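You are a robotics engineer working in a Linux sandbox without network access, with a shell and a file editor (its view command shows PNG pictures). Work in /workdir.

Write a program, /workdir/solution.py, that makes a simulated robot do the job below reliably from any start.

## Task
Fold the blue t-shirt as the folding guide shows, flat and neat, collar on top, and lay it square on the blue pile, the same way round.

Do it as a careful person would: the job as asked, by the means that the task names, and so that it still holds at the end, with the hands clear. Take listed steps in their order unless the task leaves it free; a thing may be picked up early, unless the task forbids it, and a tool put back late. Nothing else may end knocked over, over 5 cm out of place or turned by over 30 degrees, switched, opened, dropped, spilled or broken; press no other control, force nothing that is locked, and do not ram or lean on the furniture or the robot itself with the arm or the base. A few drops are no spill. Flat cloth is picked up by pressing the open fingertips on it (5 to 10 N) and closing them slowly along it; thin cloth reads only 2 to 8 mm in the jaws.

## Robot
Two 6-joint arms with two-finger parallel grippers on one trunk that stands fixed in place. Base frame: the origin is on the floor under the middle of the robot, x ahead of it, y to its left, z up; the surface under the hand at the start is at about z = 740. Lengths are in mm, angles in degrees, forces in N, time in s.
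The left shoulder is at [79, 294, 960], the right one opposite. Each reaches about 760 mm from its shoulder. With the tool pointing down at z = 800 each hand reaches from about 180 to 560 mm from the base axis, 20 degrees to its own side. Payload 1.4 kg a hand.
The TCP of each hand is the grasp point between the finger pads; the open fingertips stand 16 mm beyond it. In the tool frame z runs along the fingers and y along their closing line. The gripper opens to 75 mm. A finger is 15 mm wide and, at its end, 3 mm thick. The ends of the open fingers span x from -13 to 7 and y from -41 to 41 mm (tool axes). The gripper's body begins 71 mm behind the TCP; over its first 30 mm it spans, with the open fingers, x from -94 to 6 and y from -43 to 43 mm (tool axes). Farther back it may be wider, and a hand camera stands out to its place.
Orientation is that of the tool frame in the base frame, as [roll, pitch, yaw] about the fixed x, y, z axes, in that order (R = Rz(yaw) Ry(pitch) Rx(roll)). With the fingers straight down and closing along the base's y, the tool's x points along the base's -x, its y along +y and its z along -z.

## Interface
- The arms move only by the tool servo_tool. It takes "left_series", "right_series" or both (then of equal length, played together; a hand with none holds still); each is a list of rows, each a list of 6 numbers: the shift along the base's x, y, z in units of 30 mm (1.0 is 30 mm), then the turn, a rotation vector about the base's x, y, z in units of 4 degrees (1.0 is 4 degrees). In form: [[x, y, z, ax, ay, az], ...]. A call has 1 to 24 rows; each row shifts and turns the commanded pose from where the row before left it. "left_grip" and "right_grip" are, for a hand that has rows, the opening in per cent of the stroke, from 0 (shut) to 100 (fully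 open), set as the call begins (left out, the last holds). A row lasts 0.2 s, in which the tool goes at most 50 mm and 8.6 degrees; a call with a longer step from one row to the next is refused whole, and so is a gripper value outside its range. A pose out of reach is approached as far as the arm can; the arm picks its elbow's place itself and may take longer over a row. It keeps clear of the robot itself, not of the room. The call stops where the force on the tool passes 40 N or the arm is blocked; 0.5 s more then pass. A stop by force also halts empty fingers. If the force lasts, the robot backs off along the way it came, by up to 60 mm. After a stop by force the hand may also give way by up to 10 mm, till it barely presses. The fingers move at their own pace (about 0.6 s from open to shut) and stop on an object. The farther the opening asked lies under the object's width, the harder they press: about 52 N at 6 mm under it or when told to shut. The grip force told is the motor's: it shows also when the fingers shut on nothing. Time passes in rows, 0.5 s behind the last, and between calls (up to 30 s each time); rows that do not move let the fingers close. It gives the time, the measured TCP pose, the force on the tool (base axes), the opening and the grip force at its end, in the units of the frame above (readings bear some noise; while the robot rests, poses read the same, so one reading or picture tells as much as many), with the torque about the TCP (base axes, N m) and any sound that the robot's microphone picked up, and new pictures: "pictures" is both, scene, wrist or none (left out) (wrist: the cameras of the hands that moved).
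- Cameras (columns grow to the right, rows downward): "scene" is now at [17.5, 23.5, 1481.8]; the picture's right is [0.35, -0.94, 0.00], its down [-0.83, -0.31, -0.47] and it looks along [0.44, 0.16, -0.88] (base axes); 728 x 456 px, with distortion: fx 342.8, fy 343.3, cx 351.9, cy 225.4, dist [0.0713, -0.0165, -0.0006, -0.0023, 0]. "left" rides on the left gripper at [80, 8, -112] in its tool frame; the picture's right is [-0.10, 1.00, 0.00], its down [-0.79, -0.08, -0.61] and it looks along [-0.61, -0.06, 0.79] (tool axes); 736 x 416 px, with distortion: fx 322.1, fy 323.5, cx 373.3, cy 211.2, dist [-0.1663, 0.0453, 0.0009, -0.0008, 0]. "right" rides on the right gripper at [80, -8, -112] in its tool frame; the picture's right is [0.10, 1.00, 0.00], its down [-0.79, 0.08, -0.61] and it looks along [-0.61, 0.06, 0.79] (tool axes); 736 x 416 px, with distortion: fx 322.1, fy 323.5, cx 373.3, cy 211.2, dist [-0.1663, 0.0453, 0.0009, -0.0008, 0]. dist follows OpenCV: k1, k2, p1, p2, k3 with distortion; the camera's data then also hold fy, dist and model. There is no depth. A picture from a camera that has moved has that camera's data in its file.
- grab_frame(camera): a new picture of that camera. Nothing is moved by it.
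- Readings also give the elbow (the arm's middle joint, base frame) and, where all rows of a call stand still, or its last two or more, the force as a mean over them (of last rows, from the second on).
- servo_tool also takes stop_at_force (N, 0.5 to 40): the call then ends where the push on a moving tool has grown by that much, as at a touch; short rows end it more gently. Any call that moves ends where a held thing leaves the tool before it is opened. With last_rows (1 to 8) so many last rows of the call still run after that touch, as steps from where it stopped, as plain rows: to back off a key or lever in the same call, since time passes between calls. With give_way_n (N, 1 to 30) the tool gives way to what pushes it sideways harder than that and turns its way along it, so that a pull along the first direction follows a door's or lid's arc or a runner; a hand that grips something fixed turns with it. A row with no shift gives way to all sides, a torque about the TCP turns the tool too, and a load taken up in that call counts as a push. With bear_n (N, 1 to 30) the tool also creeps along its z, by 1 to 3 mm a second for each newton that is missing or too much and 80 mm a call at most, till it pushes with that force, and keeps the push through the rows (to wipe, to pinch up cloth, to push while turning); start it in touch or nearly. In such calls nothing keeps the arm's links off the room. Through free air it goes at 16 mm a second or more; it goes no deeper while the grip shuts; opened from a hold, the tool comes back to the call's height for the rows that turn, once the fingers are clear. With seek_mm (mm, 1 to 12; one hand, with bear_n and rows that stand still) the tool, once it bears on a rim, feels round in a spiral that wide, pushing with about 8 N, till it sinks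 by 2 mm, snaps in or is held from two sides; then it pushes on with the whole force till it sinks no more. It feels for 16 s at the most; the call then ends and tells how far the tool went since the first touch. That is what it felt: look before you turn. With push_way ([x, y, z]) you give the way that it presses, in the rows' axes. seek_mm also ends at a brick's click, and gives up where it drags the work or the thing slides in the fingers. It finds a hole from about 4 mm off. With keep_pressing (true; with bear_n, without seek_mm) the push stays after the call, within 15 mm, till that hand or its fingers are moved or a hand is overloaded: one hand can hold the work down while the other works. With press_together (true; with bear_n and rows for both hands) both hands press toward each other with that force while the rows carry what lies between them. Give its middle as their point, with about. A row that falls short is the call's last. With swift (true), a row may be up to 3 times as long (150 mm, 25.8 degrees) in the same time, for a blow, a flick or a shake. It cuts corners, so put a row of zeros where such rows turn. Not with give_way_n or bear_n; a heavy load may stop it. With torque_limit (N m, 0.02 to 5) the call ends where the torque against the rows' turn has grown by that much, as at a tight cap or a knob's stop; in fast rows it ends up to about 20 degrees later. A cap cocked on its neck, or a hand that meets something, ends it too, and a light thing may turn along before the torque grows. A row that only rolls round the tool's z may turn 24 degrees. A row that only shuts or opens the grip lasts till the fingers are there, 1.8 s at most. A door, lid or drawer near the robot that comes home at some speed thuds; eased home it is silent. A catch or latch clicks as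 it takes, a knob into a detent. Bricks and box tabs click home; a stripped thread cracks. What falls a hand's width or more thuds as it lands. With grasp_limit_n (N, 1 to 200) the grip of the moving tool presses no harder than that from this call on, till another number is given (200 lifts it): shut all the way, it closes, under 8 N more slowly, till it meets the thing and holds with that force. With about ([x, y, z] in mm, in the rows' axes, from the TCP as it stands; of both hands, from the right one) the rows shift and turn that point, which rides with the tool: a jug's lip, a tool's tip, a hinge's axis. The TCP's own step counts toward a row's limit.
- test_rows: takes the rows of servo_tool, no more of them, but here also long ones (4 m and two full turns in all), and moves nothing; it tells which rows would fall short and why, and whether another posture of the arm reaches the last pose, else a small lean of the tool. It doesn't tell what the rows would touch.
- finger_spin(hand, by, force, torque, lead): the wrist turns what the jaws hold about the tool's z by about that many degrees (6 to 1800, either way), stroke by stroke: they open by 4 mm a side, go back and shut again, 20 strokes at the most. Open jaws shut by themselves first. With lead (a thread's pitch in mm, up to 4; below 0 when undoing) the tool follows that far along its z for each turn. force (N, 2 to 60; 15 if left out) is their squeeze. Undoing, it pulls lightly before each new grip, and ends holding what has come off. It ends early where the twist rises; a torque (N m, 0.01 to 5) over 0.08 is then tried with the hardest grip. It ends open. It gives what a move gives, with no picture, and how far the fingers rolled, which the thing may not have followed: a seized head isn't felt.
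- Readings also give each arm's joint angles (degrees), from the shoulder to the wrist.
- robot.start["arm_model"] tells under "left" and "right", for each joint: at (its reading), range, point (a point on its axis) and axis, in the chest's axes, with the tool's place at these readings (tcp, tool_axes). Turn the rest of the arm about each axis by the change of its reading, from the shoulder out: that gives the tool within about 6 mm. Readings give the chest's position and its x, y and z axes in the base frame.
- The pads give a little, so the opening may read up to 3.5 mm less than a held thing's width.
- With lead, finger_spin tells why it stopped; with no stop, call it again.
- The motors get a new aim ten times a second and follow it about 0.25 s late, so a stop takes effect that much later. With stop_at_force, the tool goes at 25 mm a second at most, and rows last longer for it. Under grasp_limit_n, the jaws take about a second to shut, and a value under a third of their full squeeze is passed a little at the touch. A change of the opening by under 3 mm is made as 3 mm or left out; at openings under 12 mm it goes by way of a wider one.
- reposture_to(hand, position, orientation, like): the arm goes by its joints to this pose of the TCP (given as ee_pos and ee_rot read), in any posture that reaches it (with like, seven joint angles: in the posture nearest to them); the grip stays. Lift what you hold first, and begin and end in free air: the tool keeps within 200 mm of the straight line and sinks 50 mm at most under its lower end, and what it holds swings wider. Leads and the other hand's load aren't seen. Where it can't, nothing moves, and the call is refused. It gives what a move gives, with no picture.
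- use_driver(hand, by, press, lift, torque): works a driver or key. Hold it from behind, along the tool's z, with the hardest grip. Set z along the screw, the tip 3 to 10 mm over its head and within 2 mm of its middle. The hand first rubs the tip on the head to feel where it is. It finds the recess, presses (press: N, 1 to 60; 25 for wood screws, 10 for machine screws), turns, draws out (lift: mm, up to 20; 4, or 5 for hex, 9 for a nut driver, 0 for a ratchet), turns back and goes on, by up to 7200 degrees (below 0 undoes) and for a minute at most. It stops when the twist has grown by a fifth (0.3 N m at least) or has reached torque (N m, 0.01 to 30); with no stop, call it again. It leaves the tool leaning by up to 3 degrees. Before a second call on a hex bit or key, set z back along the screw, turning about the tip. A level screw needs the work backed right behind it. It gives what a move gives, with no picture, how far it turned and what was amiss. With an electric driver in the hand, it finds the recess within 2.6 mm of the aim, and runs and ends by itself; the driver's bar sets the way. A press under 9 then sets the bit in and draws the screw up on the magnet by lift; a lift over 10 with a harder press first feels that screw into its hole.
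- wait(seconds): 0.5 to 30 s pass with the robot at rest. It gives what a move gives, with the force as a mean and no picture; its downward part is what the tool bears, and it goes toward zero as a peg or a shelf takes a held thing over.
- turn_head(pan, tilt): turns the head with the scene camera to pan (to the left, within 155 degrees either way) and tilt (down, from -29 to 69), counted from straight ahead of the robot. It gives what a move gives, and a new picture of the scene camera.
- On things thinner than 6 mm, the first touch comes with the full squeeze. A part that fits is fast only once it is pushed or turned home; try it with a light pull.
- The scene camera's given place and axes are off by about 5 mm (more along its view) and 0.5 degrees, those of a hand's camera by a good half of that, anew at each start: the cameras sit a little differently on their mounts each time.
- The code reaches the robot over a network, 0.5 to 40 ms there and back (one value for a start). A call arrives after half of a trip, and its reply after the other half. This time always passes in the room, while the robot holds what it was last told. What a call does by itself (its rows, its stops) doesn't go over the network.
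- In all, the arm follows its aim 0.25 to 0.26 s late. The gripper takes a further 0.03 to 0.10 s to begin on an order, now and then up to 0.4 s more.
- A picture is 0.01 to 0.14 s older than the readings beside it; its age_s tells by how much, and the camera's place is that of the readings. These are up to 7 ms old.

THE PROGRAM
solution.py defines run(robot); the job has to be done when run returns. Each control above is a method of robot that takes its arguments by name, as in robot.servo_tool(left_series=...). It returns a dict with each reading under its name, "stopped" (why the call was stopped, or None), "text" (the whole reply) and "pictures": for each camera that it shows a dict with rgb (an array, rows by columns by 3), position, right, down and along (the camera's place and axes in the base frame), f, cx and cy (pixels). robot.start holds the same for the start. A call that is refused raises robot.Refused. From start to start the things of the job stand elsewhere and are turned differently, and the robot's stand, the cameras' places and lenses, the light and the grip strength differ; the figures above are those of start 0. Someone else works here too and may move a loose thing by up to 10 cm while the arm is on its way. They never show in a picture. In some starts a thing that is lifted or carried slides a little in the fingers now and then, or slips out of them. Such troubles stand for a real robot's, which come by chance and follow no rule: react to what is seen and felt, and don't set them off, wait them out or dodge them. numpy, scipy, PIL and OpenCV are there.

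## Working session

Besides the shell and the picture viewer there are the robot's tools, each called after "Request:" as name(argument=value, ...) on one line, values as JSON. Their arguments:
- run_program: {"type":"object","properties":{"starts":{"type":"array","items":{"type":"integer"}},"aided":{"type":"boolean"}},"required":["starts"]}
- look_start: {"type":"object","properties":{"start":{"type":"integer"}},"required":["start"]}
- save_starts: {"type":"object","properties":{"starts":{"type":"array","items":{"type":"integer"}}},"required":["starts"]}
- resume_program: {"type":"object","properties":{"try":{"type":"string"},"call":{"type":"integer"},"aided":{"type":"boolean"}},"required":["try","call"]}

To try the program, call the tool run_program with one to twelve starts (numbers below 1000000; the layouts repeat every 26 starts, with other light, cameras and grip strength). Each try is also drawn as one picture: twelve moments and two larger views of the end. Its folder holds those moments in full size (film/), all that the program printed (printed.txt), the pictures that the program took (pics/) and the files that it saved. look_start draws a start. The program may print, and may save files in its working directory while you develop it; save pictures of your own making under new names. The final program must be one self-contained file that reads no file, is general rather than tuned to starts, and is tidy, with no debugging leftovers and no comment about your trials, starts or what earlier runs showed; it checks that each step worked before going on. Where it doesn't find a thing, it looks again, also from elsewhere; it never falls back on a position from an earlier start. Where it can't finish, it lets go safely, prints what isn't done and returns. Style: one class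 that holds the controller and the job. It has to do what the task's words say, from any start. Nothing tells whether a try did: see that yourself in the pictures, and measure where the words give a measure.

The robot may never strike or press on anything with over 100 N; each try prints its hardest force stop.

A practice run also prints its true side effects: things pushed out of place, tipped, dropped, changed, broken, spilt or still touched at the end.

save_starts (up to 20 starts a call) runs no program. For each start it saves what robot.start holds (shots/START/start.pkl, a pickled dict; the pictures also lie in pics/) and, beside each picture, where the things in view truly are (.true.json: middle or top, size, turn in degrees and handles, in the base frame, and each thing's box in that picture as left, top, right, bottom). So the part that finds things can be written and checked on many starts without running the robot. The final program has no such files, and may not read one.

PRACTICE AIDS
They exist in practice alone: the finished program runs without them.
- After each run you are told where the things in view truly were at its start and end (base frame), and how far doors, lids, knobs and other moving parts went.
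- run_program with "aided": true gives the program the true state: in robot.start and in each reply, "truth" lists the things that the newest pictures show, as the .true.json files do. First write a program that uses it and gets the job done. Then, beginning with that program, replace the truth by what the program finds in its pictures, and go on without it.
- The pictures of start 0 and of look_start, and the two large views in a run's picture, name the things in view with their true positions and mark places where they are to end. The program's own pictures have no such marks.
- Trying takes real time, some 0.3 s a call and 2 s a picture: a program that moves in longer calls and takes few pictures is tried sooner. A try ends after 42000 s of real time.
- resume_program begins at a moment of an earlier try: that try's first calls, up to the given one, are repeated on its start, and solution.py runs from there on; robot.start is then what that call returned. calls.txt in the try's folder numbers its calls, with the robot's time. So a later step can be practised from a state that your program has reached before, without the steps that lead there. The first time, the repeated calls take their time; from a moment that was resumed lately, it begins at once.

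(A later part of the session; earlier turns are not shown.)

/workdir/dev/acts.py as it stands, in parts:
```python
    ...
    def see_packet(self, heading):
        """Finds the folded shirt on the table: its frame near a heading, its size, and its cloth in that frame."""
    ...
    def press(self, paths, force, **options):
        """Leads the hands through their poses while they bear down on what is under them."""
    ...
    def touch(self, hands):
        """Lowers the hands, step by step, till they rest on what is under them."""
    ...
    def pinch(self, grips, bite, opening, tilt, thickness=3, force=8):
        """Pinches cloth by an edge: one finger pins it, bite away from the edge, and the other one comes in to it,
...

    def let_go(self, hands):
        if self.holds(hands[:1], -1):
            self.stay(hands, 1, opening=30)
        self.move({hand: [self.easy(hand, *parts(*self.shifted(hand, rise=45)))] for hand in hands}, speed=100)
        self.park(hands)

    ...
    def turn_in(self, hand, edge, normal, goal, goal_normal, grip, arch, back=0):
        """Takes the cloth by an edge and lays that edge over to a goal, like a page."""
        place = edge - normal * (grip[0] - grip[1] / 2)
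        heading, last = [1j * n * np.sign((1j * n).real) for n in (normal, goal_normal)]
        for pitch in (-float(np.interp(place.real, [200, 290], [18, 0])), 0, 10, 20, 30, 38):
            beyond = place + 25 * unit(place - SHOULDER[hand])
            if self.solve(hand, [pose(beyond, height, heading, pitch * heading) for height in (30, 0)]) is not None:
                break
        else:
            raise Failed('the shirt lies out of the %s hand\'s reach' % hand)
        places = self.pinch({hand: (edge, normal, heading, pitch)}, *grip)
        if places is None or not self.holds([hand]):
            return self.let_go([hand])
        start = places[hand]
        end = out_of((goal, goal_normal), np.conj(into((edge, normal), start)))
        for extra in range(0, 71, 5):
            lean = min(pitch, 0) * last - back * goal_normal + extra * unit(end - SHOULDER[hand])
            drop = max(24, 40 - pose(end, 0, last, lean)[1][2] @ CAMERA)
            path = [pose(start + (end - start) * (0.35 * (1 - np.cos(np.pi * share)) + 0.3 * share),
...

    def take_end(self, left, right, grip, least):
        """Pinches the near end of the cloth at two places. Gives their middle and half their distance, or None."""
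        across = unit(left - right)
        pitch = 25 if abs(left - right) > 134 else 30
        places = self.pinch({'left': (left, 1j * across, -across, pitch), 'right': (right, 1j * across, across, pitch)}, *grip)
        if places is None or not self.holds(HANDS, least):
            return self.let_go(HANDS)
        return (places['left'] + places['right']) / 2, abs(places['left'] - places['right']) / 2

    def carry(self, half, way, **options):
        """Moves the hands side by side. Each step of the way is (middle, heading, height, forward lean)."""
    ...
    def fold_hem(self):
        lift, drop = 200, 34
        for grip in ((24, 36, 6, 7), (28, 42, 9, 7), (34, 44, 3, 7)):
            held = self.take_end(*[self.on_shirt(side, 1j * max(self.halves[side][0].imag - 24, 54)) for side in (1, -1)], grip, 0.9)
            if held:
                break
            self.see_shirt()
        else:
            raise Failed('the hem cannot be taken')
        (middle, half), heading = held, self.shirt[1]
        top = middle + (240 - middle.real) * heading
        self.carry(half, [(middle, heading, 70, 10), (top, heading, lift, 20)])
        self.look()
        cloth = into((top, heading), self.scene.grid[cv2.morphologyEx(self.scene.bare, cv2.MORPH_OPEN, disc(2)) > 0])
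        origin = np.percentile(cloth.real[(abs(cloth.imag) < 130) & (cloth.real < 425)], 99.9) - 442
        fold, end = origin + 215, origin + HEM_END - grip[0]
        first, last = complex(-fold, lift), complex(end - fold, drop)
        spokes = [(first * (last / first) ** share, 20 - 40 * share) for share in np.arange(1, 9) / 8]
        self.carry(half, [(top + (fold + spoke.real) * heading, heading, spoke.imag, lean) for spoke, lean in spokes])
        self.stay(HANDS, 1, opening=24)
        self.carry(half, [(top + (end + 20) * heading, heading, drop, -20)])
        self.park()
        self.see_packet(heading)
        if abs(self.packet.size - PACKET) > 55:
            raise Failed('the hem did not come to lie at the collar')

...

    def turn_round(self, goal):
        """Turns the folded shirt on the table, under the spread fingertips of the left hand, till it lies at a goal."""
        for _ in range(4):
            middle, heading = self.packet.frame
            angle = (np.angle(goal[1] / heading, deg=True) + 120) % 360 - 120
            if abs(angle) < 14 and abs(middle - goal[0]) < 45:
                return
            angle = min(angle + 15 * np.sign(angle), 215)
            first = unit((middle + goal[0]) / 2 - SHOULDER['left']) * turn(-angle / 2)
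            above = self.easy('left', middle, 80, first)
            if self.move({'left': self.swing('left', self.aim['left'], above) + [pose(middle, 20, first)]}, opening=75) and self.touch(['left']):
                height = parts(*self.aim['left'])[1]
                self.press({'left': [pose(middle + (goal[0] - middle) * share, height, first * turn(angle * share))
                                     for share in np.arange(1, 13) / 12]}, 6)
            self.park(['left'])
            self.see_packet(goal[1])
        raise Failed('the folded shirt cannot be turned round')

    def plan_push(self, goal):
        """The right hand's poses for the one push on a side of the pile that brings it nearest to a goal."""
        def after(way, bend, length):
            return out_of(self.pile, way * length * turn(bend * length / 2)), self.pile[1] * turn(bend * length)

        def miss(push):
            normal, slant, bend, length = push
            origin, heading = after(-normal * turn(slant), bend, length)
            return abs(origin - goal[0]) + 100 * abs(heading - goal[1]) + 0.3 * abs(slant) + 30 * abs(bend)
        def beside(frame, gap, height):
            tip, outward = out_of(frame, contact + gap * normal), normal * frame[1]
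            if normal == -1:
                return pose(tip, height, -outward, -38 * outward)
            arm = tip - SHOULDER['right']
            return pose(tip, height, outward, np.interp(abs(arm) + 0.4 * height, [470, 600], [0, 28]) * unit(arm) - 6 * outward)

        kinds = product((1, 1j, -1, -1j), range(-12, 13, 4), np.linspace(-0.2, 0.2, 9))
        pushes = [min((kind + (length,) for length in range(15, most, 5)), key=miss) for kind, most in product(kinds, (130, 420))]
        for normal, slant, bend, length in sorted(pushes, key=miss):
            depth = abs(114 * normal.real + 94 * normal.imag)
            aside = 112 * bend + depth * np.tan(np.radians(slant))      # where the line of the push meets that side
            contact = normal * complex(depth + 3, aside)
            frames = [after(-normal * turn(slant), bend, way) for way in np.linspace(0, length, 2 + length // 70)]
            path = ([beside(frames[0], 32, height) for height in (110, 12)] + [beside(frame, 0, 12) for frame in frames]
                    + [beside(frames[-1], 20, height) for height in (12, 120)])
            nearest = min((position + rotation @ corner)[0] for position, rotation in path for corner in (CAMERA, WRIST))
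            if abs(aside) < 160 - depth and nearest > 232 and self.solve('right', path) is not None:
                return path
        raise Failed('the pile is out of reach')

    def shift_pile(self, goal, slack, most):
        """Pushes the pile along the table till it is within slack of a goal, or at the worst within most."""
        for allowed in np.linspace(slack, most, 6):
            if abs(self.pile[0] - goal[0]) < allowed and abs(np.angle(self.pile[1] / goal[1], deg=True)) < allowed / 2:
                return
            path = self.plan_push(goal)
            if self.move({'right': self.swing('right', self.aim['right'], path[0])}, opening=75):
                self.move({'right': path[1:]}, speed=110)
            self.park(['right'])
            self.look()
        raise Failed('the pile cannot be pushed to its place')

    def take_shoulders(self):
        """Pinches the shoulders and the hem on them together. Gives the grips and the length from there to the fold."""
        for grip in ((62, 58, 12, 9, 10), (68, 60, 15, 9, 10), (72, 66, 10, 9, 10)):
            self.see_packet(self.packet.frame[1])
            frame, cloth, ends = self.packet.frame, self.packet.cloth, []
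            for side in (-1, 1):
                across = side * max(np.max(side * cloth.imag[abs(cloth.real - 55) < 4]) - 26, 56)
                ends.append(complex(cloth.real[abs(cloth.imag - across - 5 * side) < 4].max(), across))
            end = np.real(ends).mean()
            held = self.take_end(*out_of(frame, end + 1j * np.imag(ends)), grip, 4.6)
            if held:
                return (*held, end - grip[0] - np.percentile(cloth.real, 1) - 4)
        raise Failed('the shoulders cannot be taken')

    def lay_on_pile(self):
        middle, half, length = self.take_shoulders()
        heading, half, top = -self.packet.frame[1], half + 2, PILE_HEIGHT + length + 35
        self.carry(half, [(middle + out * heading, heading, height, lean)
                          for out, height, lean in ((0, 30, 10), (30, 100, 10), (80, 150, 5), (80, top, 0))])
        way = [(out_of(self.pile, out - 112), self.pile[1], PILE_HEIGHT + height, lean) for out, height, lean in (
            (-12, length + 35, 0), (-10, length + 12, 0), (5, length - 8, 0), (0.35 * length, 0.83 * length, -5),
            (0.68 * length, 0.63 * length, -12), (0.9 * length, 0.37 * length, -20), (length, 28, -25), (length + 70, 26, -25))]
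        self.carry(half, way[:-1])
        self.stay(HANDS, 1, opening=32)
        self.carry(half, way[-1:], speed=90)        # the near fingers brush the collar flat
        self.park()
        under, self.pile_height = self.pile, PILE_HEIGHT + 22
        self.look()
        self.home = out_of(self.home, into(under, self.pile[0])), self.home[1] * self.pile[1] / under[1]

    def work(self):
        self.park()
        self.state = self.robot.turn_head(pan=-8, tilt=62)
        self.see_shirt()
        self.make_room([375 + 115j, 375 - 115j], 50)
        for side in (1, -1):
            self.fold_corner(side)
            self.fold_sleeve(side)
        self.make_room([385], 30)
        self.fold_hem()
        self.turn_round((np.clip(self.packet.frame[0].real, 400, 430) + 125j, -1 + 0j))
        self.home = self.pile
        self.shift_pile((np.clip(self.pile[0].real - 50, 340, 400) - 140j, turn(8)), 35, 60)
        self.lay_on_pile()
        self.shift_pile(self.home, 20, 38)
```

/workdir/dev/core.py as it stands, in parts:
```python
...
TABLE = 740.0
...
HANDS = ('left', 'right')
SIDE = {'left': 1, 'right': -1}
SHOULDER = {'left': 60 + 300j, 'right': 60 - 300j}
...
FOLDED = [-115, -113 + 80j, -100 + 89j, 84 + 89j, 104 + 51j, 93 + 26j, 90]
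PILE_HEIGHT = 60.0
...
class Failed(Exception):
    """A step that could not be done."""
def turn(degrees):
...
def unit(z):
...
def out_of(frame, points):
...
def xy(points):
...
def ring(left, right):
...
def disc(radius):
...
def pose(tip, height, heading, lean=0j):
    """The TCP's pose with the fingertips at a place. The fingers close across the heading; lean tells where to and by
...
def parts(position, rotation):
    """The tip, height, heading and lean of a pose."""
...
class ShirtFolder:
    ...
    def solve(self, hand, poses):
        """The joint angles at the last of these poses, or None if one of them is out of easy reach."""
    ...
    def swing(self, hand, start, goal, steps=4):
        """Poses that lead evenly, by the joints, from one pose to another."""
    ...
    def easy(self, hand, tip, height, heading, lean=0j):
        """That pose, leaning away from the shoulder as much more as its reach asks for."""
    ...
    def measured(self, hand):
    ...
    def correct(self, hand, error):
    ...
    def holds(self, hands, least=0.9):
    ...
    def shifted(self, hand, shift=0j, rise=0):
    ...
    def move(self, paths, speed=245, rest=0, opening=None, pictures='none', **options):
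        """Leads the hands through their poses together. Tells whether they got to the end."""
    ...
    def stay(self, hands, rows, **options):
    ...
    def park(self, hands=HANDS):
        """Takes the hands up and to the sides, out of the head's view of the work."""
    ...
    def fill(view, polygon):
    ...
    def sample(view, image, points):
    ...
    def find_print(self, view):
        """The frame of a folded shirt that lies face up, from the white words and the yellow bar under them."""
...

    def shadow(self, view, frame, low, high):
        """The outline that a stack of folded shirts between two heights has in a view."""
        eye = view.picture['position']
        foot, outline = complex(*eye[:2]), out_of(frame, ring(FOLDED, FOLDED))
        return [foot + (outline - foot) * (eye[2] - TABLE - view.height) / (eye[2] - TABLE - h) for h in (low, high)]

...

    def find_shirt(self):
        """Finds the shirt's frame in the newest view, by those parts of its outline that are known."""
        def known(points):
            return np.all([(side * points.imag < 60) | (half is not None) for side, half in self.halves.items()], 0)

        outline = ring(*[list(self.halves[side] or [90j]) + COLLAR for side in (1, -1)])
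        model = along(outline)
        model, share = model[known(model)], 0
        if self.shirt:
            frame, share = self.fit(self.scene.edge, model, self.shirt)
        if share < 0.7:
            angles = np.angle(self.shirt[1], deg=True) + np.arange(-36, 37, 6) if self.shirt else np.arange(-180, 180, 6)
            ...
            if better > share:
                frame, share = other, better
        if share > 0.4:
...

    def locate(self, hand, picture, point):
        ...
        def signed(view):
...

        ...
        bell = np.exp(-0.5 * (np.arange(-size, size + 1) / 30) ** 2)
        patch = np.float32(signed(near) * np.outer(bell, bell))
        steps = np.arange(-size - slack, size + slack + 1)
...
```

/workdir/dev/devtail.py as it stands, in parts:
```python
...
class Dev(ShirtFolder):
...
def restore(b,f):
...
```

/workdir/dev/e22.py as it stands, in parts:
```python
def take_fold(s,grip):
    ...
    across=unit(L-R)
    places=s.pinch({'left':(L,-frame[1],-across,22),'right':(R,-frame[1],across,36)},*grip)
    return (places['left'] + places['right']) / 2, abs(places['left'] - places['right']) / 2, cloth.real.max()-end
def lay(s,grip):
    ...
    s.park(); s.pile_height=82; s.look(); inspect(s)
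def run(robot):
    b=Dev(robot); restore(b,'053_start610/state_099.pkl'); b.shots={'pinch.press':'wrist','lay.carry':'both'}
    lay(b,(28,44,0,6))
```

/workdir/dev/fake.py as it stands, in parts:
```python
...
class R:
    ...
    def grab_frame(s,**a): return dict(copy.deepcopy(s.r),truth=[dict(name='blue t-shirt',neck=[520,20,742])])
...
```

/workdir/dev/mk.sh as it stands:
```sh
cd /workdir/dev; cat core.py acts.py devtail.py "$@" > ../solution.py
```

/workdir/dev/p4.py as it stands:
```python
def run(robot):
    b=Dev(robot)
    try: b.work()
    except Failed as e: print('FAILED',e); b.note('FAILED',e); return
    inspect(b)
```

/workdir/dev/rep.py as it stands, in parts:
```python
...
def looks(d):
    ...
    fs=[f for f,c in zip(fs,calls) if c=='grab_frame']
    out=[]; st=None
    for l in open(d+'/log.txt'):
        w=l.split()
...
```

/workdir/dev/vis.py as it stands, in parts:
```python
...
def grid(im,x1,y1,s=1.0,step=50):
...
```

View /tmp/c.png

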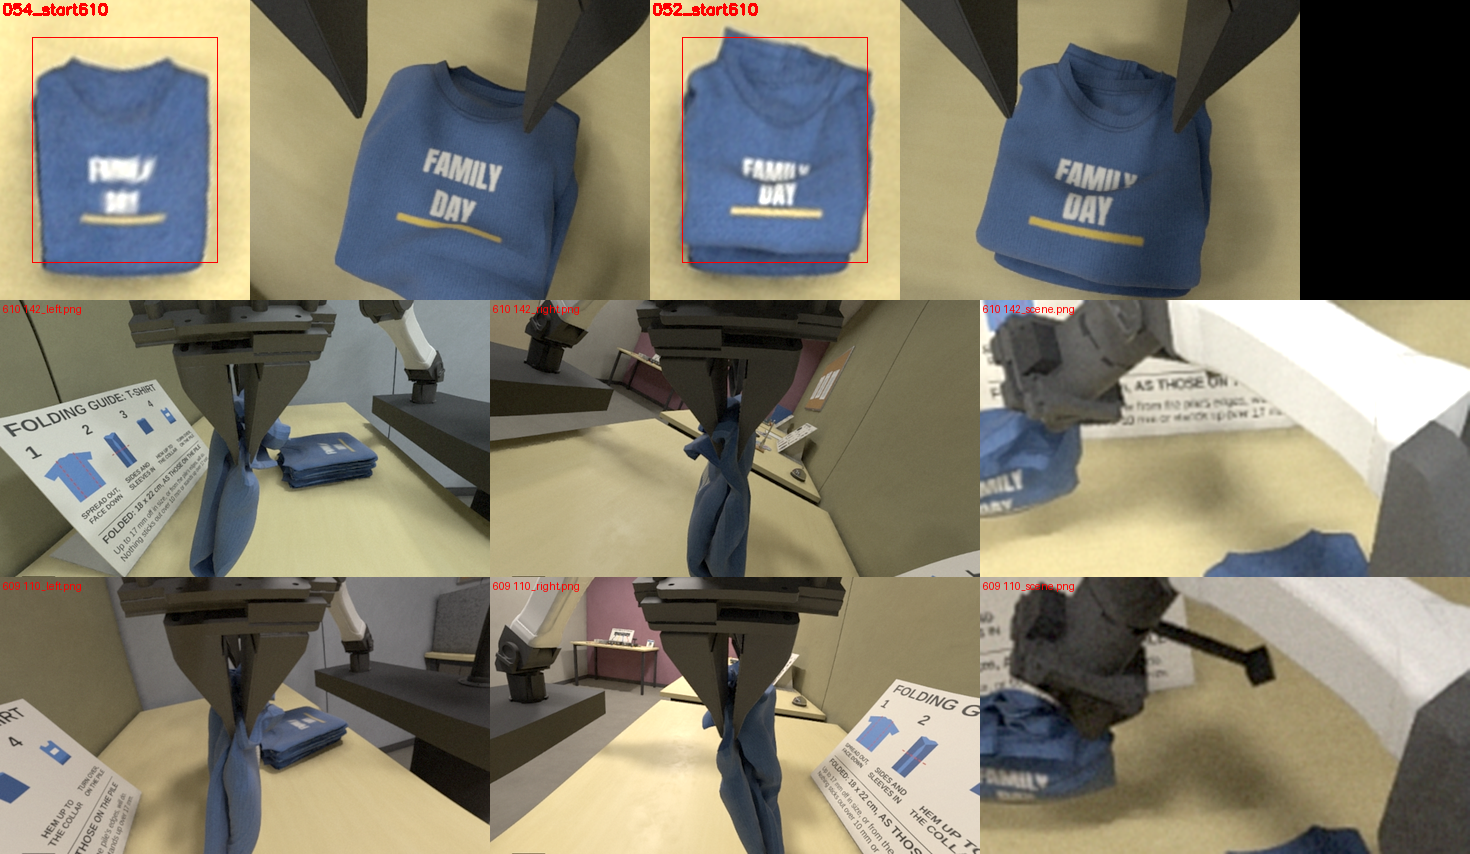

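```bash
cd /workdir/dev; python3 - <<'E'
s=open('rep.py').read()
s=s.replace("    out=[]; st=None\n","    out=[]; st=None; fs=fs[-sum(l.startswith('pile ') for l in open(d+'/log.txt')):]\n")
open('rep.py','w').write(s)
s=open('e22.py').read()
s=s.replace("across,36)","across,32)").replace("half+=2","half+=6")
s=s[:s.index('def run')]+'''def run(robot):
    b=Dev(robot); restore(b,'052_start610/state_084.pkl'); b.shots={'pinch.press':'wrist','lay.carry':'both'}
    b.turn_round((312+125j,turn(178)))
    b.home=b.pile; b.shift_pile((370-185j,turn(10)),35,60)
    lay(b,(32,44,13,6))
'''
open('e22.py','w').write(s)
E
sh mk.sh e22.py
```

```text
(no output)
```

Request:
resume_program(try="052_start610", call=84, aided=true)

```text
start 610: the program ran to its end; ended at 189 s after 29 calls; force stops 0; side effects: family pile was pushed out of place; picture: runs/055_start610/film.png
truly, at the start (base frame, mm): blue t-shirt middle [435.0, 61.0, 742.0], its own corners (two of the hem, then the upper outer ends) [[248.0, -154.0, 742.0], [171.0, 170.0, 742.0], [487.0, 332.0, 744.0], [605.0, -158.0, 743.0]], the middle of its top edge [632.0, 108.0, 742.0], 100% lying open; folded blue t-shirt middle [418.0, -345.0, 792.0], turned -93.0 degrees; folded blue t-shirt middle [421.0, -354.0, 771.0], turned -92.0 degrees; folded blue t-shirt middle [426.0, -350.0, 750.0], turned -95.0 degrees
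truly, at the end (base frame, mm): blue t-shirt middle [347.0, -191.0, 816.0], its own corners (two of the hem, then the upper outer ends) [[419.0, -151.0, 811.0], [453.0, -229.0, 807.0], [382.0, -127.0, 831.0], [393.0, -196.0, 819.0]], the middle of its top edge [449.0, -140.0, 804.0], 29% lying open; folded blue t-shirt middle [393.0, -181.0, 792.0], turned -72.0 degrees; folded blue t-shirt middle [399.0, -186.0, 771.0], turned -72.0 degrees; folded blue t-shirt middle [405.0, -183.0, 750.0], turned -72.0 degrees
```

```bash
cd /workdir; cat > dev/lay.sh <<'E'
d=$1; sed -n '/STAGE lay_on/,$p' $d/log.txt | grep "packet\|pinch.press\|look\|!" | cut -c1-190; grep "lay.carry" $d/log.txt | head -2 | cut -c1-120
set -- $(ls $d/pics/*_left.png | tail -7 | sed 's/_left.png//')
python3 dev/sheet.py /tmp/$(basename $d).png 3 $2_left.png $2_right.png $3_scene.png $3_left.png $4_scene.png $6_right.png
E
sh dev/lay.sh runs/055_start610; python3 dev/fin.py /tmp/a.png runs/05[45]_start610; cat dev/stack.py; python3 dev/stack.py /tmp/c.png /tmp/055_start610.png /tmp/a.png
```

```text
93 look {'centre': [348.0, 125.0, 753.0], 'corners': [[228.0, 63.0, 749.0], [424.0, 21.0, 763.0], [449.0, 190.0, 759.0], [266.0, 235.0, 748.0]], 'top_z': 776.0, 'own_corners': [[256.0, 133.0
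packet 332,126 169deg (218+183j)
103 pinch.press l t 162.3 [424.  182.8 761.2] off [-0.2 -0.5 10.8] F [2.8, 1.0, 10.8] cop 3 w 5.5  
103 pinch.press r t 162.3 [407.4  38.2 760.1] off [10.9  6.4 10.7] F [3.6, -2.2, 10.8] cop 19 w 6.8  
112 look {'centre': [347.0, -191.0, 816.0], 'corners': [[233.0, -138.0, 805.0], [282.0, -299.0, 811.0], [480.0, -234.0, 809.0], [412.0, -62.0, 805.0]], 'top_z': 842.0, 'own_corners': [[419.0
104 lay.carry l t 165.4 [ 361.   203.8 1062.2] off [-1.7 -0.7 -5. ] F [-0.4, -0.1, -1.4] cop - w 5.0  
104 lay.carry r t 165.4 [ 337.8   43.9 1065.2] off [ 3.1  4.2 -2.5] F [-2.4, -2.8, -3.0] cop - w 6.6  
import sys
from PIL import Image
I=[Image.open(f) for f in sys.argv[2:]]; M=Image.new('RGB',(max(i.width for i in I),sum(i.height for i in I))); y=0
for i in I: M.paste(i,(0,y)); y+=i.height
M.save(sys.argv[1])
```

View /tmp/c.png

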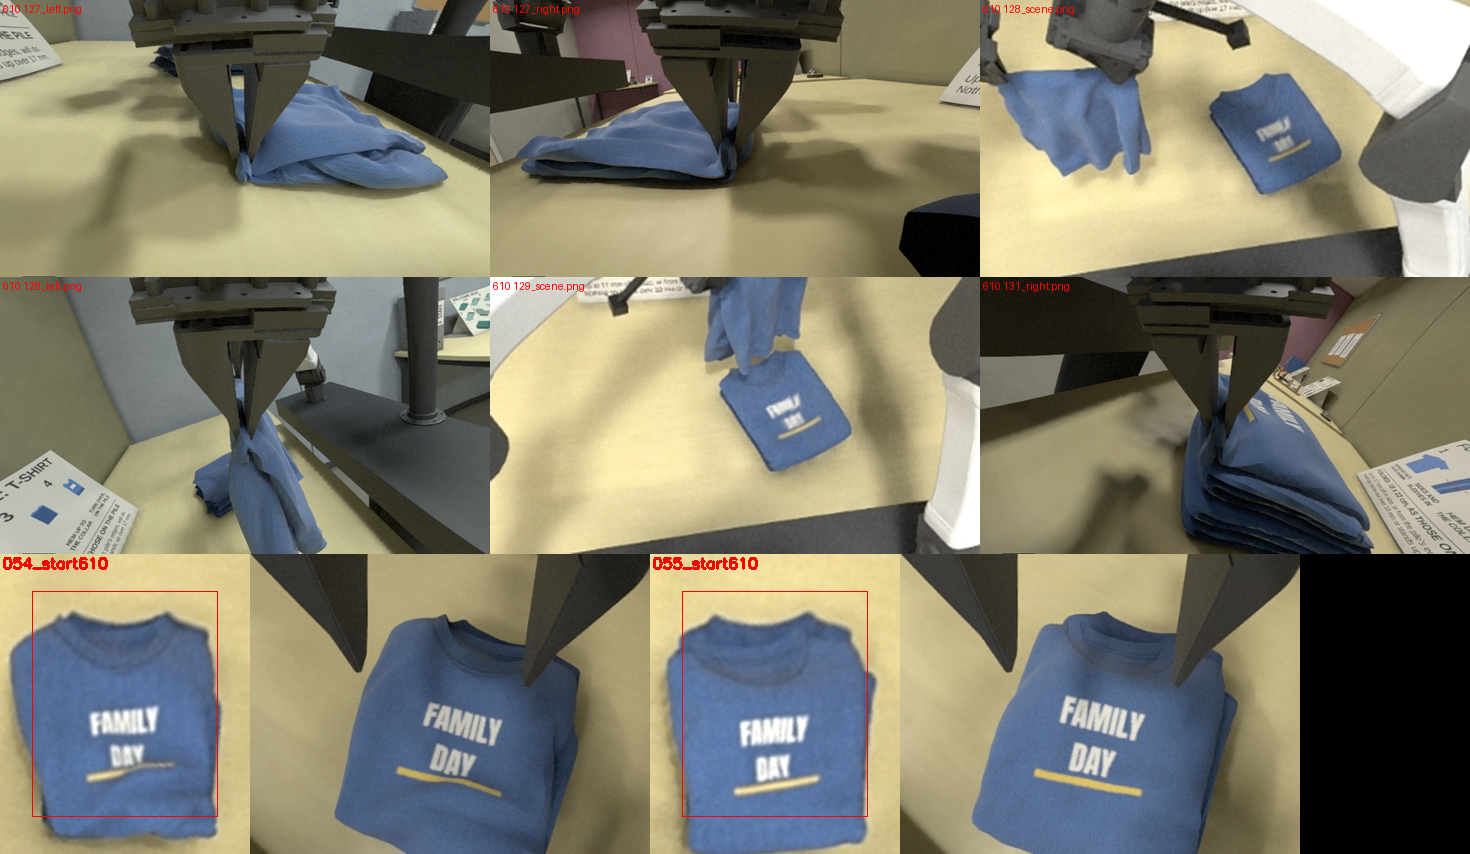

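```bash
cd /workdir; python3 - <<'E'
import glob,re,numpy as np
for d in sorted(glob.glob('runs/05[12]_*')):
    L=open(d+'/log.txt').read().split('\n'); o=[]
    for a,b in zip(L,L[1:]):
        if ' look ' in a and b.startswith('pile ') and 'PILE [(' in a:
            P=eval(a.split('PILE')[1]); w=b.split(); x,y=map(float,w[1].split(',')); h=float(w[2][:-3])
            o.append((P[0][0][0]-x,P[0][0][1]-y,P[0][1]+90-h))
    print(d,o[:2],o[-2:])
E
for s in 622 605 609 610 618 623; do grep "^packet" runs/052_start$s/log.txt | head -3 | cut -d' ' -f2,3 | tr '\n' '|'; echo; done; sed -n '/STAGE shift_pile/,$p' runs/052_start609/log.txt | grep "shift_pile\|^pile" | cut -c1-120
```

```text
435,-28 -4deg|448,132 165deg|438,129 -171deg|
437,79 5deg|416,135 -175deg|416,135 -175deg|
436,46 -1deg|426,126 180deg|426,125 180deg|
428,40 14deg|457,127 150deg|445,124 -170deg|
442,122 6deg|436,102 173deg|436,102 173deg|
447,16 6deg|420,100 176deg|421,100 176deg|
STAGE shift_pile call 68 real 1388
69 shift_pile r t 119.7 [ 442.6 -438.4  865.8] off [-0.1 -1.6 -0.1] F [-2.8, 1.2, -0.5] cop - w 74.6  
70 shift_pile r t 124.7 [ 391.7 -258.4  873.4] off [ 0.5 -1.2 -2.5] F [0.0, 0.3, -0.7] cop - w 74.6  
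pile 360,-137 12deg
pile 359,-137 12deg
pile 359,-138 12deg
pile 349,-138 6deg
STAGE shift_pile call 95 real 1830
96 shift_pile r t 174.1 [306.7 -25.6 866.2] off [ -9.7 -15.6   0.3] F [-2.3, -4.2, 1.0] cop - w 74.8  
97 shift_pile r t 179.1 [ 362.4 -207.1  874.8] off [ -9.8 -13.6  -1.1] F [-0.1, -0.5, -1.4] cop - w 74.8  
pile 388,-293 2degTraceback (most recent call last):
  File "<stdin>", line 6, in <module>
  File "<string>", line 1
    [([335.0, -389.0], -88.0), ([341.0, -390.0], -86.0), ([350.0, -389.0], -87.0)] GUIDE []
                                                                                   ^^^^^
SyntaxError: invalid syntax
```

```bash
cd /workdir; python3 - <<'E'
import glob,re,numpy as np
for d in sorted(glob.glob('runs/05[12]_*')):
    L=open(d+'/log.txt').read().split('\n'); o=[]
    for a,b in zip(L,L[1:]):
        if ' look ' in a and b.startswith('pile ') and 'PILE [(' in a:
            P=eval(a.split('PILE')[1].split('GUIDE')[0]); w=b.split()
            try: x,y=map(float,w[1].split(',')); h=float(w[2][:-3])
            except Exception: continue
            o.append((P[0][0][0]-x,P[0][0][1]-y,P[0][1]+90-h))
    print(d,o[:2],o[-2:])
E
grep -h "STAGE\|^locate right" runs/052_start609/log.txt | cut -c1-70 | uniq
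```

```text
runs/051_start19 [] []
runs/051_start22 [] []
runs/051_start6 [] []
runs/052_start605 [(8.0, -7.0, 0.0), (8.0, -6.0, -1.0)] [(8.0, -7.0, 0.0), (8.0, -6.0, -2.0)]
runs/052_start609 [(0.0, -12.0, -1.0), (0.0, -12.0, -1.0)] [(0.0, -11.0, -3.0), (13.0, -10.0, 1.0)]
runs/052_start610 [(8.0, -5.0, 0.0), (8.0, -5.0, 0.0)] [(8.0, -5.0, 0.0), (7.0, -3.0, -1.0)]
runs/052_start618 [(-2.0, -1.0, 0.0), (-2.0, -1.0, 0.0)] [(-6.0, 8.0, -10.0), (-5.0, 8.0, -11.0)]
runs/052_start622 [(9.0, 2.0, 1.0), (9.0, 3.0, -1.0)] [(9.0, 3.0, -1.0), (16.0, 12.0, -2.0)]
runs/052_start623 [(-7.0, 0.0, -1.0), (-7.0, 0.0, -1.0)] [(-7.0, 1.0, -1.0), (-7.0, 0.0, -1.0)]
STAGE make_room call 3 real 9
STAGE fold_corner call 3 real 9
STAGE fold_sleeve call 14 real 101
STAGE fold_corner call 26 real 293
locate right (1+7j) 0.95 offset [0. 0. 0.]
locate right (-0+1j) 0.96 offset [ 1.   7.  -1.2]
STAGE fold_sleeve call 37 real 511
locate right (5-10j) 0.92 offset [ 1.   8.  -1.2]
locate right (3-3j) 0.93 offset [ 6.  -2.   0.3]
STAGE make_room call 47 real 848
STAGE fold_hem call 47 real 848
locate right (-19+5j) 0.91 offset [ 9.  -5.   0.3]
locate right (-0+1j) 0.98 offset [-10.    0.    8.1]
STAGE turn_round call 59 real 1181
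STAGE shift_pile call 68 real 1388
STAGE lay_on_pile call 72 real 1412
locate right (-0+14j) 0.92 offset [-10.    1.    8.1]
locate right (-0-2j) 0.97 offset [-10.   15.   11.7]
locate right (-0-2j) 0.99 offset [-10.   13.   11.7]
locate right (-0+2j) 0.99 offset [-10.   11.    9.6]
STAGE shift_pile call 95 real 1830
```

```bash
cd /workdir/dev; cp acts.py acts_v4.py; cp core.py core_v4.py; python3 - <<'E'
s=open('acts.py').read()
def rep(a,b):
    global s
    assert s.count(a)==1,a
    s=s.replace(a,b)
def between(a,b,new):
    global s
    i=s.index(a); j=s.index(b,i); s=s[:i]+new+s[j:]
between("    def let_go(","        self.move({hand: [self.easy(hand, *parts(*self.shifted(hand, rise=45",'''    def pitch_for(self, hand, place, heading, lean, pitches):
        """The first of these pitches at which a hand reaches a place on the table."""
        beyond = place + 15 * unit(place - SHOULDER[hand])
        for pitch in pitches:
            if self.solve(hand, [pose(beyond, height, heading, lean + pitch * heading) for height in (30, 0)]) is not None:
                return pitch
        raise Failed('the shirt lies out of the %s hand\\'s reach' % hand)

    def let_go(self, hands):
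        self.stay(hands, 1, opening=max(30, *[min(75, self.state[hand + '_gripper_width']) for hand in hands]))
''')
between("        for pitch in (-float(np.interp","        places = self.pinch({hand: (edge",'''        pitch = self.pitch_for(hand, place, heading, -grip[2] * normal, (np.interp(place.real, [200, 290], [-18, 0]), 0, 10, 20, 30, 38))
''')
between("    def take_end(","        if places is None or not self.holds(HANDS, least)",'''    def take_end(self, left, right, end, grip, least):
        """Pinches the near (-1) or far (1) end of the cloth at two places. Gives their middle and half their distance."""
        across, grips = unit(left - right), {}
        normal = -1j * end * across
        for (hand, side), edge in zip(SIDE.items(), (left, right)):
            pitch = self.pitch_for(hand, edge - normal * (grip[0] - grip[1] / 2), -side * across, -grip[2] * normal,
                                   (25 if abs(left - right) > 134 else 30, 30, 34, 38))
            grips[hand] = edge, normal, -side * across, pitch
        places = self.pinch(grips, *grip)
''')
rep("for side in (1, -1)], grip, 0.9)","for side in (1, -1)], -1, grip, 0.9)")
between("    def turn_round(","    def plan_push",'''    def turn_round(self):
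        """Turns the folded shirt on the table, under the left hand's spread fingertips, till its fold lies far."""
        table = self.scene.grid[(self.scene.table > 0) & (abs(self.scene.grid.imag - 130) < 80)]
        goal = max(335, table.real.min(initial=280) + 90) + 130j, turn(174)
        for slack in (1, 1, 1.2, 1.5):
            middle, heading = self.packet.frame
            angle = (np.angle(goal[1] / heading, deg=True) + 120) % 360 - 120
            if abs(angle) < 15 * slack and abs(middle - goal[0]) < 28 * slack:
                return
            angle, shift = min(1.1 * angle + 3 * np.sign(angle), 215), goal[0] - middle
            shift += unit(shift) * min(18, 0.3 * abs(shift))
            first = unit(middle + shift / 2 - SHOULDER['left']) * turn(-angle / 2)
            above = self.easy('left', middle, 80, first)
            if self.move({'left': self.swing('left', self.aim['left'], above) + [pose(middle, 20, first)]}, opening=75) and self.touch(['left']):
                height = parts(*self.aim['left'])[1]
                self.press({'left': [pose(middle + shift * share ** 2, height, first * turn(angle * share))
                                     for share in np.arange(1, 13) / 12]}, 6)
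            self.park(['left'])
            self.see_packet(goal[1])
        raise Failed('the folded shirt cannot be turned round')

''')
rep("* unit(arm) - 6 * outward)","* unit(arm) - 12 * outward)")
between("            path = ([beside(frames[0], 32","            nearest =",'''            path = ([beside(frames[0], 32, height) for height in (120, 8)] + [beside(frame, 0, 8) for frame in frames]
                    + [beside(frames[-1], 25, height) for height in (10, 130)])
''')
rep("""            if self.move({'right': self.swing('right', self.aim['right'], path[0])}, opening=75):
                self.move({'right': path[1:]}, speed=110)
""","""            self.correct('right', -self.offset['right'])
            if self.move({'right': self.swing('right', self.aim['right'], path[0]) + path[1:2]}, opening=75) and self.touch(['right']):
                self.correct('right', [0, 0, parts(*self.measured('right'))[1] - 38 * abs(path[1][1][2, 1])])
                self.move({'right': path[1:]}, speed=110)
""")
rep("""            tip, outward = out_of(frame, contact + gap * normal), normal * frame[1]
            if normal == -1:
                return pose(tip, height, -outward, -38 * outward)
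            arm = tip - SHOULDER['right']
            return pose(tip, height, outward, np.interp(abs(arm) + 0.4 * height, [470, 600], [0, 28]) * unit(arm) - 12 * outward)
""","""            tip, outward = out_of(frame, contact + gap * normal), normal * frame[1]
            if normal == -1:
                return pose(tip, height, -outward, -38 * outward)
            arm = tip - SHOULDER['right']
            lean = np.interp(abs(arm) + 0.4 * height, [450, 600], [0, 34]) * unit(arm) - 12 * outward
            return pose(tip, height + 0.65 * abs((lean / outward).imag), outward, lean)
""")
between("    def take_shoulders(","        under, self.pile_height",'''    def take_fold(self):
        """Pinches the folded shirt at both ends of its fold and tries the grips with a small lift."""
        for grip in ((32, 44, 13, 6), (38, 48, 15, 6), (46, 44, 8, 6)):
            self.see_packet(self.packet.frame[1])
            frame, cloth = self.packet.frame, self.packet.cloth
            end = np.percentile(cloth.real, 1) - 2
            band = cloth.imag[abs(cloth.real - end - 20) < 4]
            held = self.take_end(*out_of(frame, end + 1j * np.array([band.min() + 22, band.max() - 22])), 1, grip, 3)
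            if held:
                middle, half = held
                self.carry(half, [(middle, -frame[1], 30, 0)])
                if self.holds(HANDS, 2.5):
                    return middle, half + 6, cloth.real.max() - end
                self.carry(half, [(middle, -frame[1], 12, 0)])
                self.let_go(HANDS)
        raise Failed('the folded shirt cannot be taken')

    def lay_on_pile(self):
        """Lifts the shirt by its fold, sets its collar on the pile's far end and lays it down face up."""
        middle, half, length = self.take_fold()
        heading = -self.packet.frame[1]
        self.carry(half, [(middle + out * heading, heading, height, 0)
                          for out, height in ((-20, 110), (-30, 180), (-30, PILE_HEIGHT + length + 25))])
        way = [(out_of(self.pile, out), self.pile[1], PILE_HEIGHT + height, lean) for out, height, lean in (
            (145, length + 25, 0), (145, length - 25, 0), (85, length - 45, 5), (20, length - 100, 10), (-45, 60, 20),
            (-80, 22, 25), (-95, 32, 25))]
        self.carry(half, way[:-1])
        self.stay(HANDS, 1, opening=32)
        self.carry(half, way[-1:], speed=90)
        self.park()
''')
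rep("""        self.turn_round((np.clip(self.packet.frame[0].real, 400, 430) + 125j, -1 + 0j))
""","""        self.turn_round()
""")
rep("""        self.shift_pile((np.clip(self.pile[0].real - 50, 340, 400) - 140j, turn(8)), 35, 60)""","""        self.shift_pile((np.clip(self.pile[0].real - 50, 320, 400) - 195j, turn(8)), 35, 60)""")
open('acts.py','w').write(s)
s=open('core.py').read()
between("    def shadow(","    def find_shirt",'''    def pile_mask(self, view):
        """What the pile hides in a view."""
        eye = view.picture['position'] - [0, 0, TABLE]
        foot, outline = complex(*eye[:2]), out_of(self.pile, ring(FOLDED, FOLDED))
        rings = [foot + (outline - foot) * (eye[2] - view.height) / max(eye[2] - height, 10) for height in (0, self.pile_height)]
        hull = cv2.convexHull(np.float32(xy(np.concatenate(rings))))[:, 0]
        return cv2.dilate(self.fill(view, hull[:, 0] + 1j * hull[:, 1]), disc(14 / view.grain))

    def look(self, height=3):
        """A new view of the table from the head, with the pile found and blanked out."""
        picture = self.robot.grab_frame(camera='scene')['pictures']['scene']
        self.pile = self.find_print(self.view(picture, self.pile_height, grain=2)) or self.pile
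        view = self.scene = self.view(picture, height)
        if self.pile:
            pile = self.pile_mask(view)
            view.bare = view.cloth & (1 - pile)
            view.edge = view.edge[self.sample(view, pile, view.edge)[0] == 0]

''')
rep("signed(near) * np.outer(bell, bell))","signed(near) * (1 - self.pile_mask(near)) * np.outer(bell, bell))")
open('core.py','w').write(s)
s=open('dry.py').read()
rep("t(b.turn_round,(400+125j,-1+0j))","t(b.turn_round)")
rep("b.holds=lambda *a:True","b.holds=lambda *a:True; b.see_packet(-1)")
open('dry.py','w').write(s)
E
sh mk.sh p4.py dry.py; cd /workdir; f=$(python3 -c "
import sys; sys.path.insert(0,'dev'); from rep import *
print([l['f'] for l in looks('runs/055_start610') if 'packet' in l][-1])"); echo $f; python3 dev/fake.py 24 /workdir/$f 2>&1 | tail
```

```text
runs/055_start610/pics/116_scene.png
the pile cannot be pushed to its place
time 105.80000000000004
```

```bash
cd /workdir; sh dev/mk.sh p4.py
```

```text
(no output)
```

Request:
run_program(starts=[622,605,609,623,618,624,625,615], aided=true)

```text
start 622: the program ran to its end; ended at 232 s after 142 calls; force stops 0; side effects: none; picture: runs/056_start622/film.png
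truly, at the start (base frame, mm): blue t-shirt middle [454.0, -22.0, 742.0], its own corners (two of the hem, then the upper outer ends) [[218.0, -183.0, 742.0], [227.0, 150.0, 742.0], [573.0, 227.0, 742.0], [563.0, -277.0, 743.0]], the middle of its top edge [657.0, -27.0, 742.0], 100% lying open; folded blue t-shirt middle [338.0, -425.0, 792.0], turned -98.0 degrees; folded blue t-shirt middle [340.0, -433.0, 771.0], turned -97.0 degrees; folded blue t-shirt middle [346.0, -430.0, 750.0], turned -100.0 degrees
truly, at the end (base frame, mm): blue t-shirt middle [298.0, -436.0, 816.0], its own corners (two of the hem, then the upper outer ends) [[337.0, -377.0, 805.0], [390.0, -483.0, 806.0], [356.0, -378.0, 814.0], [362.0, -456.0, 807.0]], the middle of its top edge [422.0, -411.0, 804.0], 29% lying open; folded blue t-shirt middle [343.0, -427.0, 792.0], turned -90.0 degrees; folded blue t-shirt middle [350.0, -428.0, 771.0], turned -90.0 degrees; folded blue t-shirt middle [353.0, -426.0, 750.0], turned -90.0 degrees

start 605: the program ran to its end; ended at 284 s after 159 calls; force stops 0; side effects: none; picture: runs/056_start605/film.png
truly, at the start (base frame, mm): blue t-shirt middle [429.0, 80.0, 742.0], its own corners (two of the hem, then the upper outer ends) [[204.0, -97.0, 742.0], [190.0, 236.0, 742.0], [532.0, 337.0, 743.0], [554.0, -168.0, 743.0]], the middle of its top edge [631.0, 88.0, 742.0], 100% lying open; folded blue t-shirt middle [376.0, -356.0, 792.0], turned -104.0 degrees; folded blue t-shirt middle [377.0, -366.0, 771.0], turned -103.0 degrees; folded blue t-shirt middle [384.0, -359.0, 750.0], turned -105.0 degrees
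truly, at the end (base frame, mm): blue t-shirt middle [357.0, -328.0, 816.0], its own corners (two of the hem, then the upper outer ends) [[463.0, -346.0, 809.0], [380.0, -416.0, 807.0], [419.0, -329.0, 820.0], [373.0, -373.0, 807.0]], the middle of its top edge [444.0, -415.0, 802.0], 30% lying open; folded blue t-shirt middle [362.0, -332.0, 792.0], turned -127.0 degrees; folded blue t-shirt middle [359.0, -336.0, 771.0], turned -126.0 degrees; folded blue t-shirt middle [363.0, -338.0, 750.0], turned -126.0 degrees
FAILED the pile cannot be pushed to its place

start 609: the program ran to its end; ended at 117 s after 75 calls; force stops 0; side effects: none; picture: runs/056_start609/film.png
truly, at the start (base frame, mm): blue t-shirt middle [480.0, 39.0, 742.0], its own corners (two of the hem, then the upper outer ends) [[244.0, -123.0, 742.0], [252.0, 210.0, 742.0], [600.0, 289.0, 743.0], [589.0, -216.0, 743.0]], the middle of its top edge [682.0, 34.0, 742.0], 100% lying open; folded blue t-shirt middle [410.0, -320.0, 792.0], turned -84.0 degrees; folded blue t-shirt middle [416.0, -321.0, 771.0], turned -83.0 degrees; folded blue t-shirt middle [421.0, -316.0, 750.0], turned -85.0 degrees
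truly, at the end (base frame, mm): blue t-shirt middle [470.0, 36.0, 748.0], its own corners (two of the hem, then the upper outer ends) [[259.0, 32.0, 757.0], [265.0, 42.0, 765.0], [582.0, 7.0, 758.0], [548.0, 46.0, 773.0]], the middle of its top edge [667.0, 33.0, 742.0], 51% lying open; folded blue t-shirt middle [410.0, -320.0, 792.0], turned -84.0 degrees; folded blue t-shirt middle [416.0, -321.0, 771.0], turned -83.0 degrees; folded blue t-shirt middle [421.0, -316.0, 750.0], turned -85.0 degrees
FAILED the hem cannot be taken

start 623: the program ran to its end; ended at 219 s after 137 calls; force stops 2, the hardest at 40 N; side effects: family pile was pushed out of place; family tee is still touched; picture: runs/056_start623/film.png
truly, at the start (base frame, mm): blue t-shirt middle [440.0, 33.0, 742.0], its own corners (two of the hem, then the upper outer ends) [[222.0, -151.0, 742.0], [196.0, 181.0, 742.0], [535.0, 294.0, 743.0], [574.0, -210.0, 743.0]], the middle of its top edge [642.0, 49.0, 742.0], 100% lying open; folded blue t-shirt middle [317.0, -274.0, 792.0], turned -85.0 degrees; folded blue t-shirt middle [324.0, -278.0, 771.0], turned -84.0 degrees; folded blue t-shirt middle [328.0, -273.0, 750.0], turned -87.0 degrees
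truly, at the end (base frame, mm): blue t-shirt middle [354.0, 112.0, 969.0], its own corners (two of the hem, then the upper outer ends) [[348.0, 119.0, 860.0], [311.0, 99.0, 893.0], [366.0, 117.0, 941.0], [327.0, 83.0, 920.0]], the middle of its top edge [378.0, 100.0, 844.0], 10% lying open; folded blue t-shirt middle [306.0, -194.0, 792.0], turned -76.0 degrees; folded blue t-shirt middle [312.0, -194.0, 771.0], turned -75.0 degrees; folded blue t-shirt middle [317.0, -193.0, 750.0], turned -77.0 degrees
FAILED a place is out of the right hand's reach

start 618: the program ran to its end; ended at 187 s after 120 calls; force stops 0; side effects: family pile was pushed out of place; family tee is still touched; picture: runs/056_start618/film.png
truly, at the start (base frame, mm): blue t-shirt middle [431.0, 130.0, 742.0], its own corners (two of the hem, then the upper outer ends) [[222.0, -64.0, 742.0], [180.0, 266.0, 742.0], [513.0, 395.0, 743.0], [576.0, -106.0, 743.0]], the middle of its top edge [632.0, 156.0, 742.0], 100% lying open; folded blue t-shirt middle [303.0, -322.0, 792.0], turned -77.0 degrees; folded blue t-shirt middle [309.0, -323.0, 771.0], turned -76.0 degrees; folded blue t-shirt middle [313.0, -315.0, 750.0], turned -79.0 degrees
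truly, at the end (base frame, mm): blue t-shirt middle [368.0, 111.0, 970.0], its own corners (two of the hem, then the upper outer ends) [[357.0, 135.0, 871.0], [361.0, 74.0, 873.0], [376.0, 154.0, 905.0], [358.0, 103.0, 964.0]], the middle of its top edge [384.0, 116.0, 850.0], 9% lying open; folded blue t-shirt middle [293.0, -205.0, 792.0], turned -83.0 degrees; folded blue t-shirt middle [300.0, -205.0, 771.0], turned -82.0 degrees; folded blue t-shirt middle [303.0, -202.0, 750.0], turned -83.0 degrees
FAILED a place is out of the right hand's reach

start 624: the program ran to its end; ended at 66 s after 45 calls; force stops 0; side effects: none; picture: runs/056_start624/film.png
truly, at the start (base frame, mm): blue t-shirt middle [562.0, 113.0, 742.0], its own corners (two of the hem, then the upper outer ends) [[316.0, -31.0, 742.0], [347.0, 300.0, 742.0], [699.0, 354.0, 743.0], [653.0, -148.0, 743.0]], the middle of its top edge [764.0, 95.0, 742.0], 100% lying open; folded blue t-shirt middle [414.0, -334.0, 792.0], turned -110.0 degrees; folded blue t-shirt middle [413.0, -345.0, 771.0], turned -109.0 degrees; folded blue t-shirt middle [420.0, -339.0, 750.0], turned -112.0 degrees
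truly, at the end (base frame, mm): blue t-shirt middle [552.0, 103.0, 747.0], its own corners (two of the hem, then the upper outer ends) [[336.0, 131.0, 753.0], [342.0, 148.0, 755.0], [673.0, 108.0, 764.0], [602.0, -109.0, 742.0]], the middle of its top edge [754.0, 100.0, 742.0], 65% lying open; folded blue t-shirt middle [414.0, -334.0, 792.0], turned -110.0 degrees; folded blue t-shirt middle [413.0, -345.0, 771.0], turned -109.0 degrees; folded blue t-shirt middle [420.0, -339.0, 750.0], turned -112.0 degrees
FAILED the shirt lies out of the right hand's reach

start 625: the program ran to its end; ended at 181 s after 108 calls; force stops 0; side effects: none; picture: runs/056_start625/film.png
truly, at the start (base frame, mm): blue t-shirt middle [520.0, 118.0, 742.0], its own corners (two of the hem, then the upper outer ends) [[339.0, -103.0, 742.0], [253.0, 218.0, 742.0], [565.0, 391.0, 743.0], [696.0, -96.0, 743.0]], the middle of its top edge [715.0, 170.0, 742.0], 100% lying open; folded blue t-shirt middle [438.0, -241.0, 792.0], turned -85.0 degrees; folded blue t-shirt middle [444.0, -244.0, 771.0], turned -84.0 degrees; folded blue t-shirt middle [450.0, -240.0, 750.0], turned -87.0 degrees
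truly, at the end (base frame, mm): blue t-shirt middle [425.0, -216.0, 818.0], its own corners (two of the hem, then the upper outer ends) [[512.0, -180.0, 819.0], [493.0, -273.0, 813.0], [452.0, -201.0, 825.0], [479.0, -226.0, 809.0]], the middle of its top edge [546.0, -212.0, 802.0], 29% lying open; folded blue t-shirt middle [432.0, -217.0, 792.0], turned -88.0 degrees; folded blue t-shirt middle [438.0, -222.0, 771.0], turned -87.0 degrees; folded blue t-shirt middle [443.0, -221.0, 750.0], turned -88.0 degrees

start 615: the program ran to its end; ended at 186 s after 117 calls; force stops 0; side effects: family pile was pushed out of place; family tee is still touched; picture: runs/056_start615/film.png
truly, at the start (base frame, mm): blue t-shirt middle [426.0, 153.0, 742.0], its own corners (two of the hem, then the upper outer ends) [[191.0, -8.0, 742.0], [199.0, 325.0, 742.0], [547.0, 403.0, 743.0], [535.0, -102.0, 743.0]], the middle of its top edge [629.0, 148.0, 742.0], 100% lying open; folded blue t-shirt middle [330.0, -279.0, 792.0], turned -84.0 degrees; folded blue t-shirt middle [336.0, -280.0, 771.0], turned -83.0 degrees; folded blue t-shirt middle [342.0, -276.0, 750.0], turned -86.0 degrees
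truly, at the end (base frame, mm): blue t-shirt middle [328.0, -202.0, 816.0], its own corners (two of the hem, then the upper outer ends) [[423.0, -143.0, 815.0], [386.0, -265.0, 804.0], [367.0, -209.0, 820.0], [389.0, -214.0, 814.0]], the middle of its top edge [444.0, -209.0, 791.0], 30% lying open; folded blue t-shirt middle [324.0, -201.0, 792.0], turned -84.0 degrees; folded blue t-shirt middle [330.0, -202.0, 771.0], turned -83.0 degrees; folded blue t-shirt middle [335.0, -198.0, 750.0], turned -83.0 degrees
FAILED the hands were stopped while carrying the shirt
```

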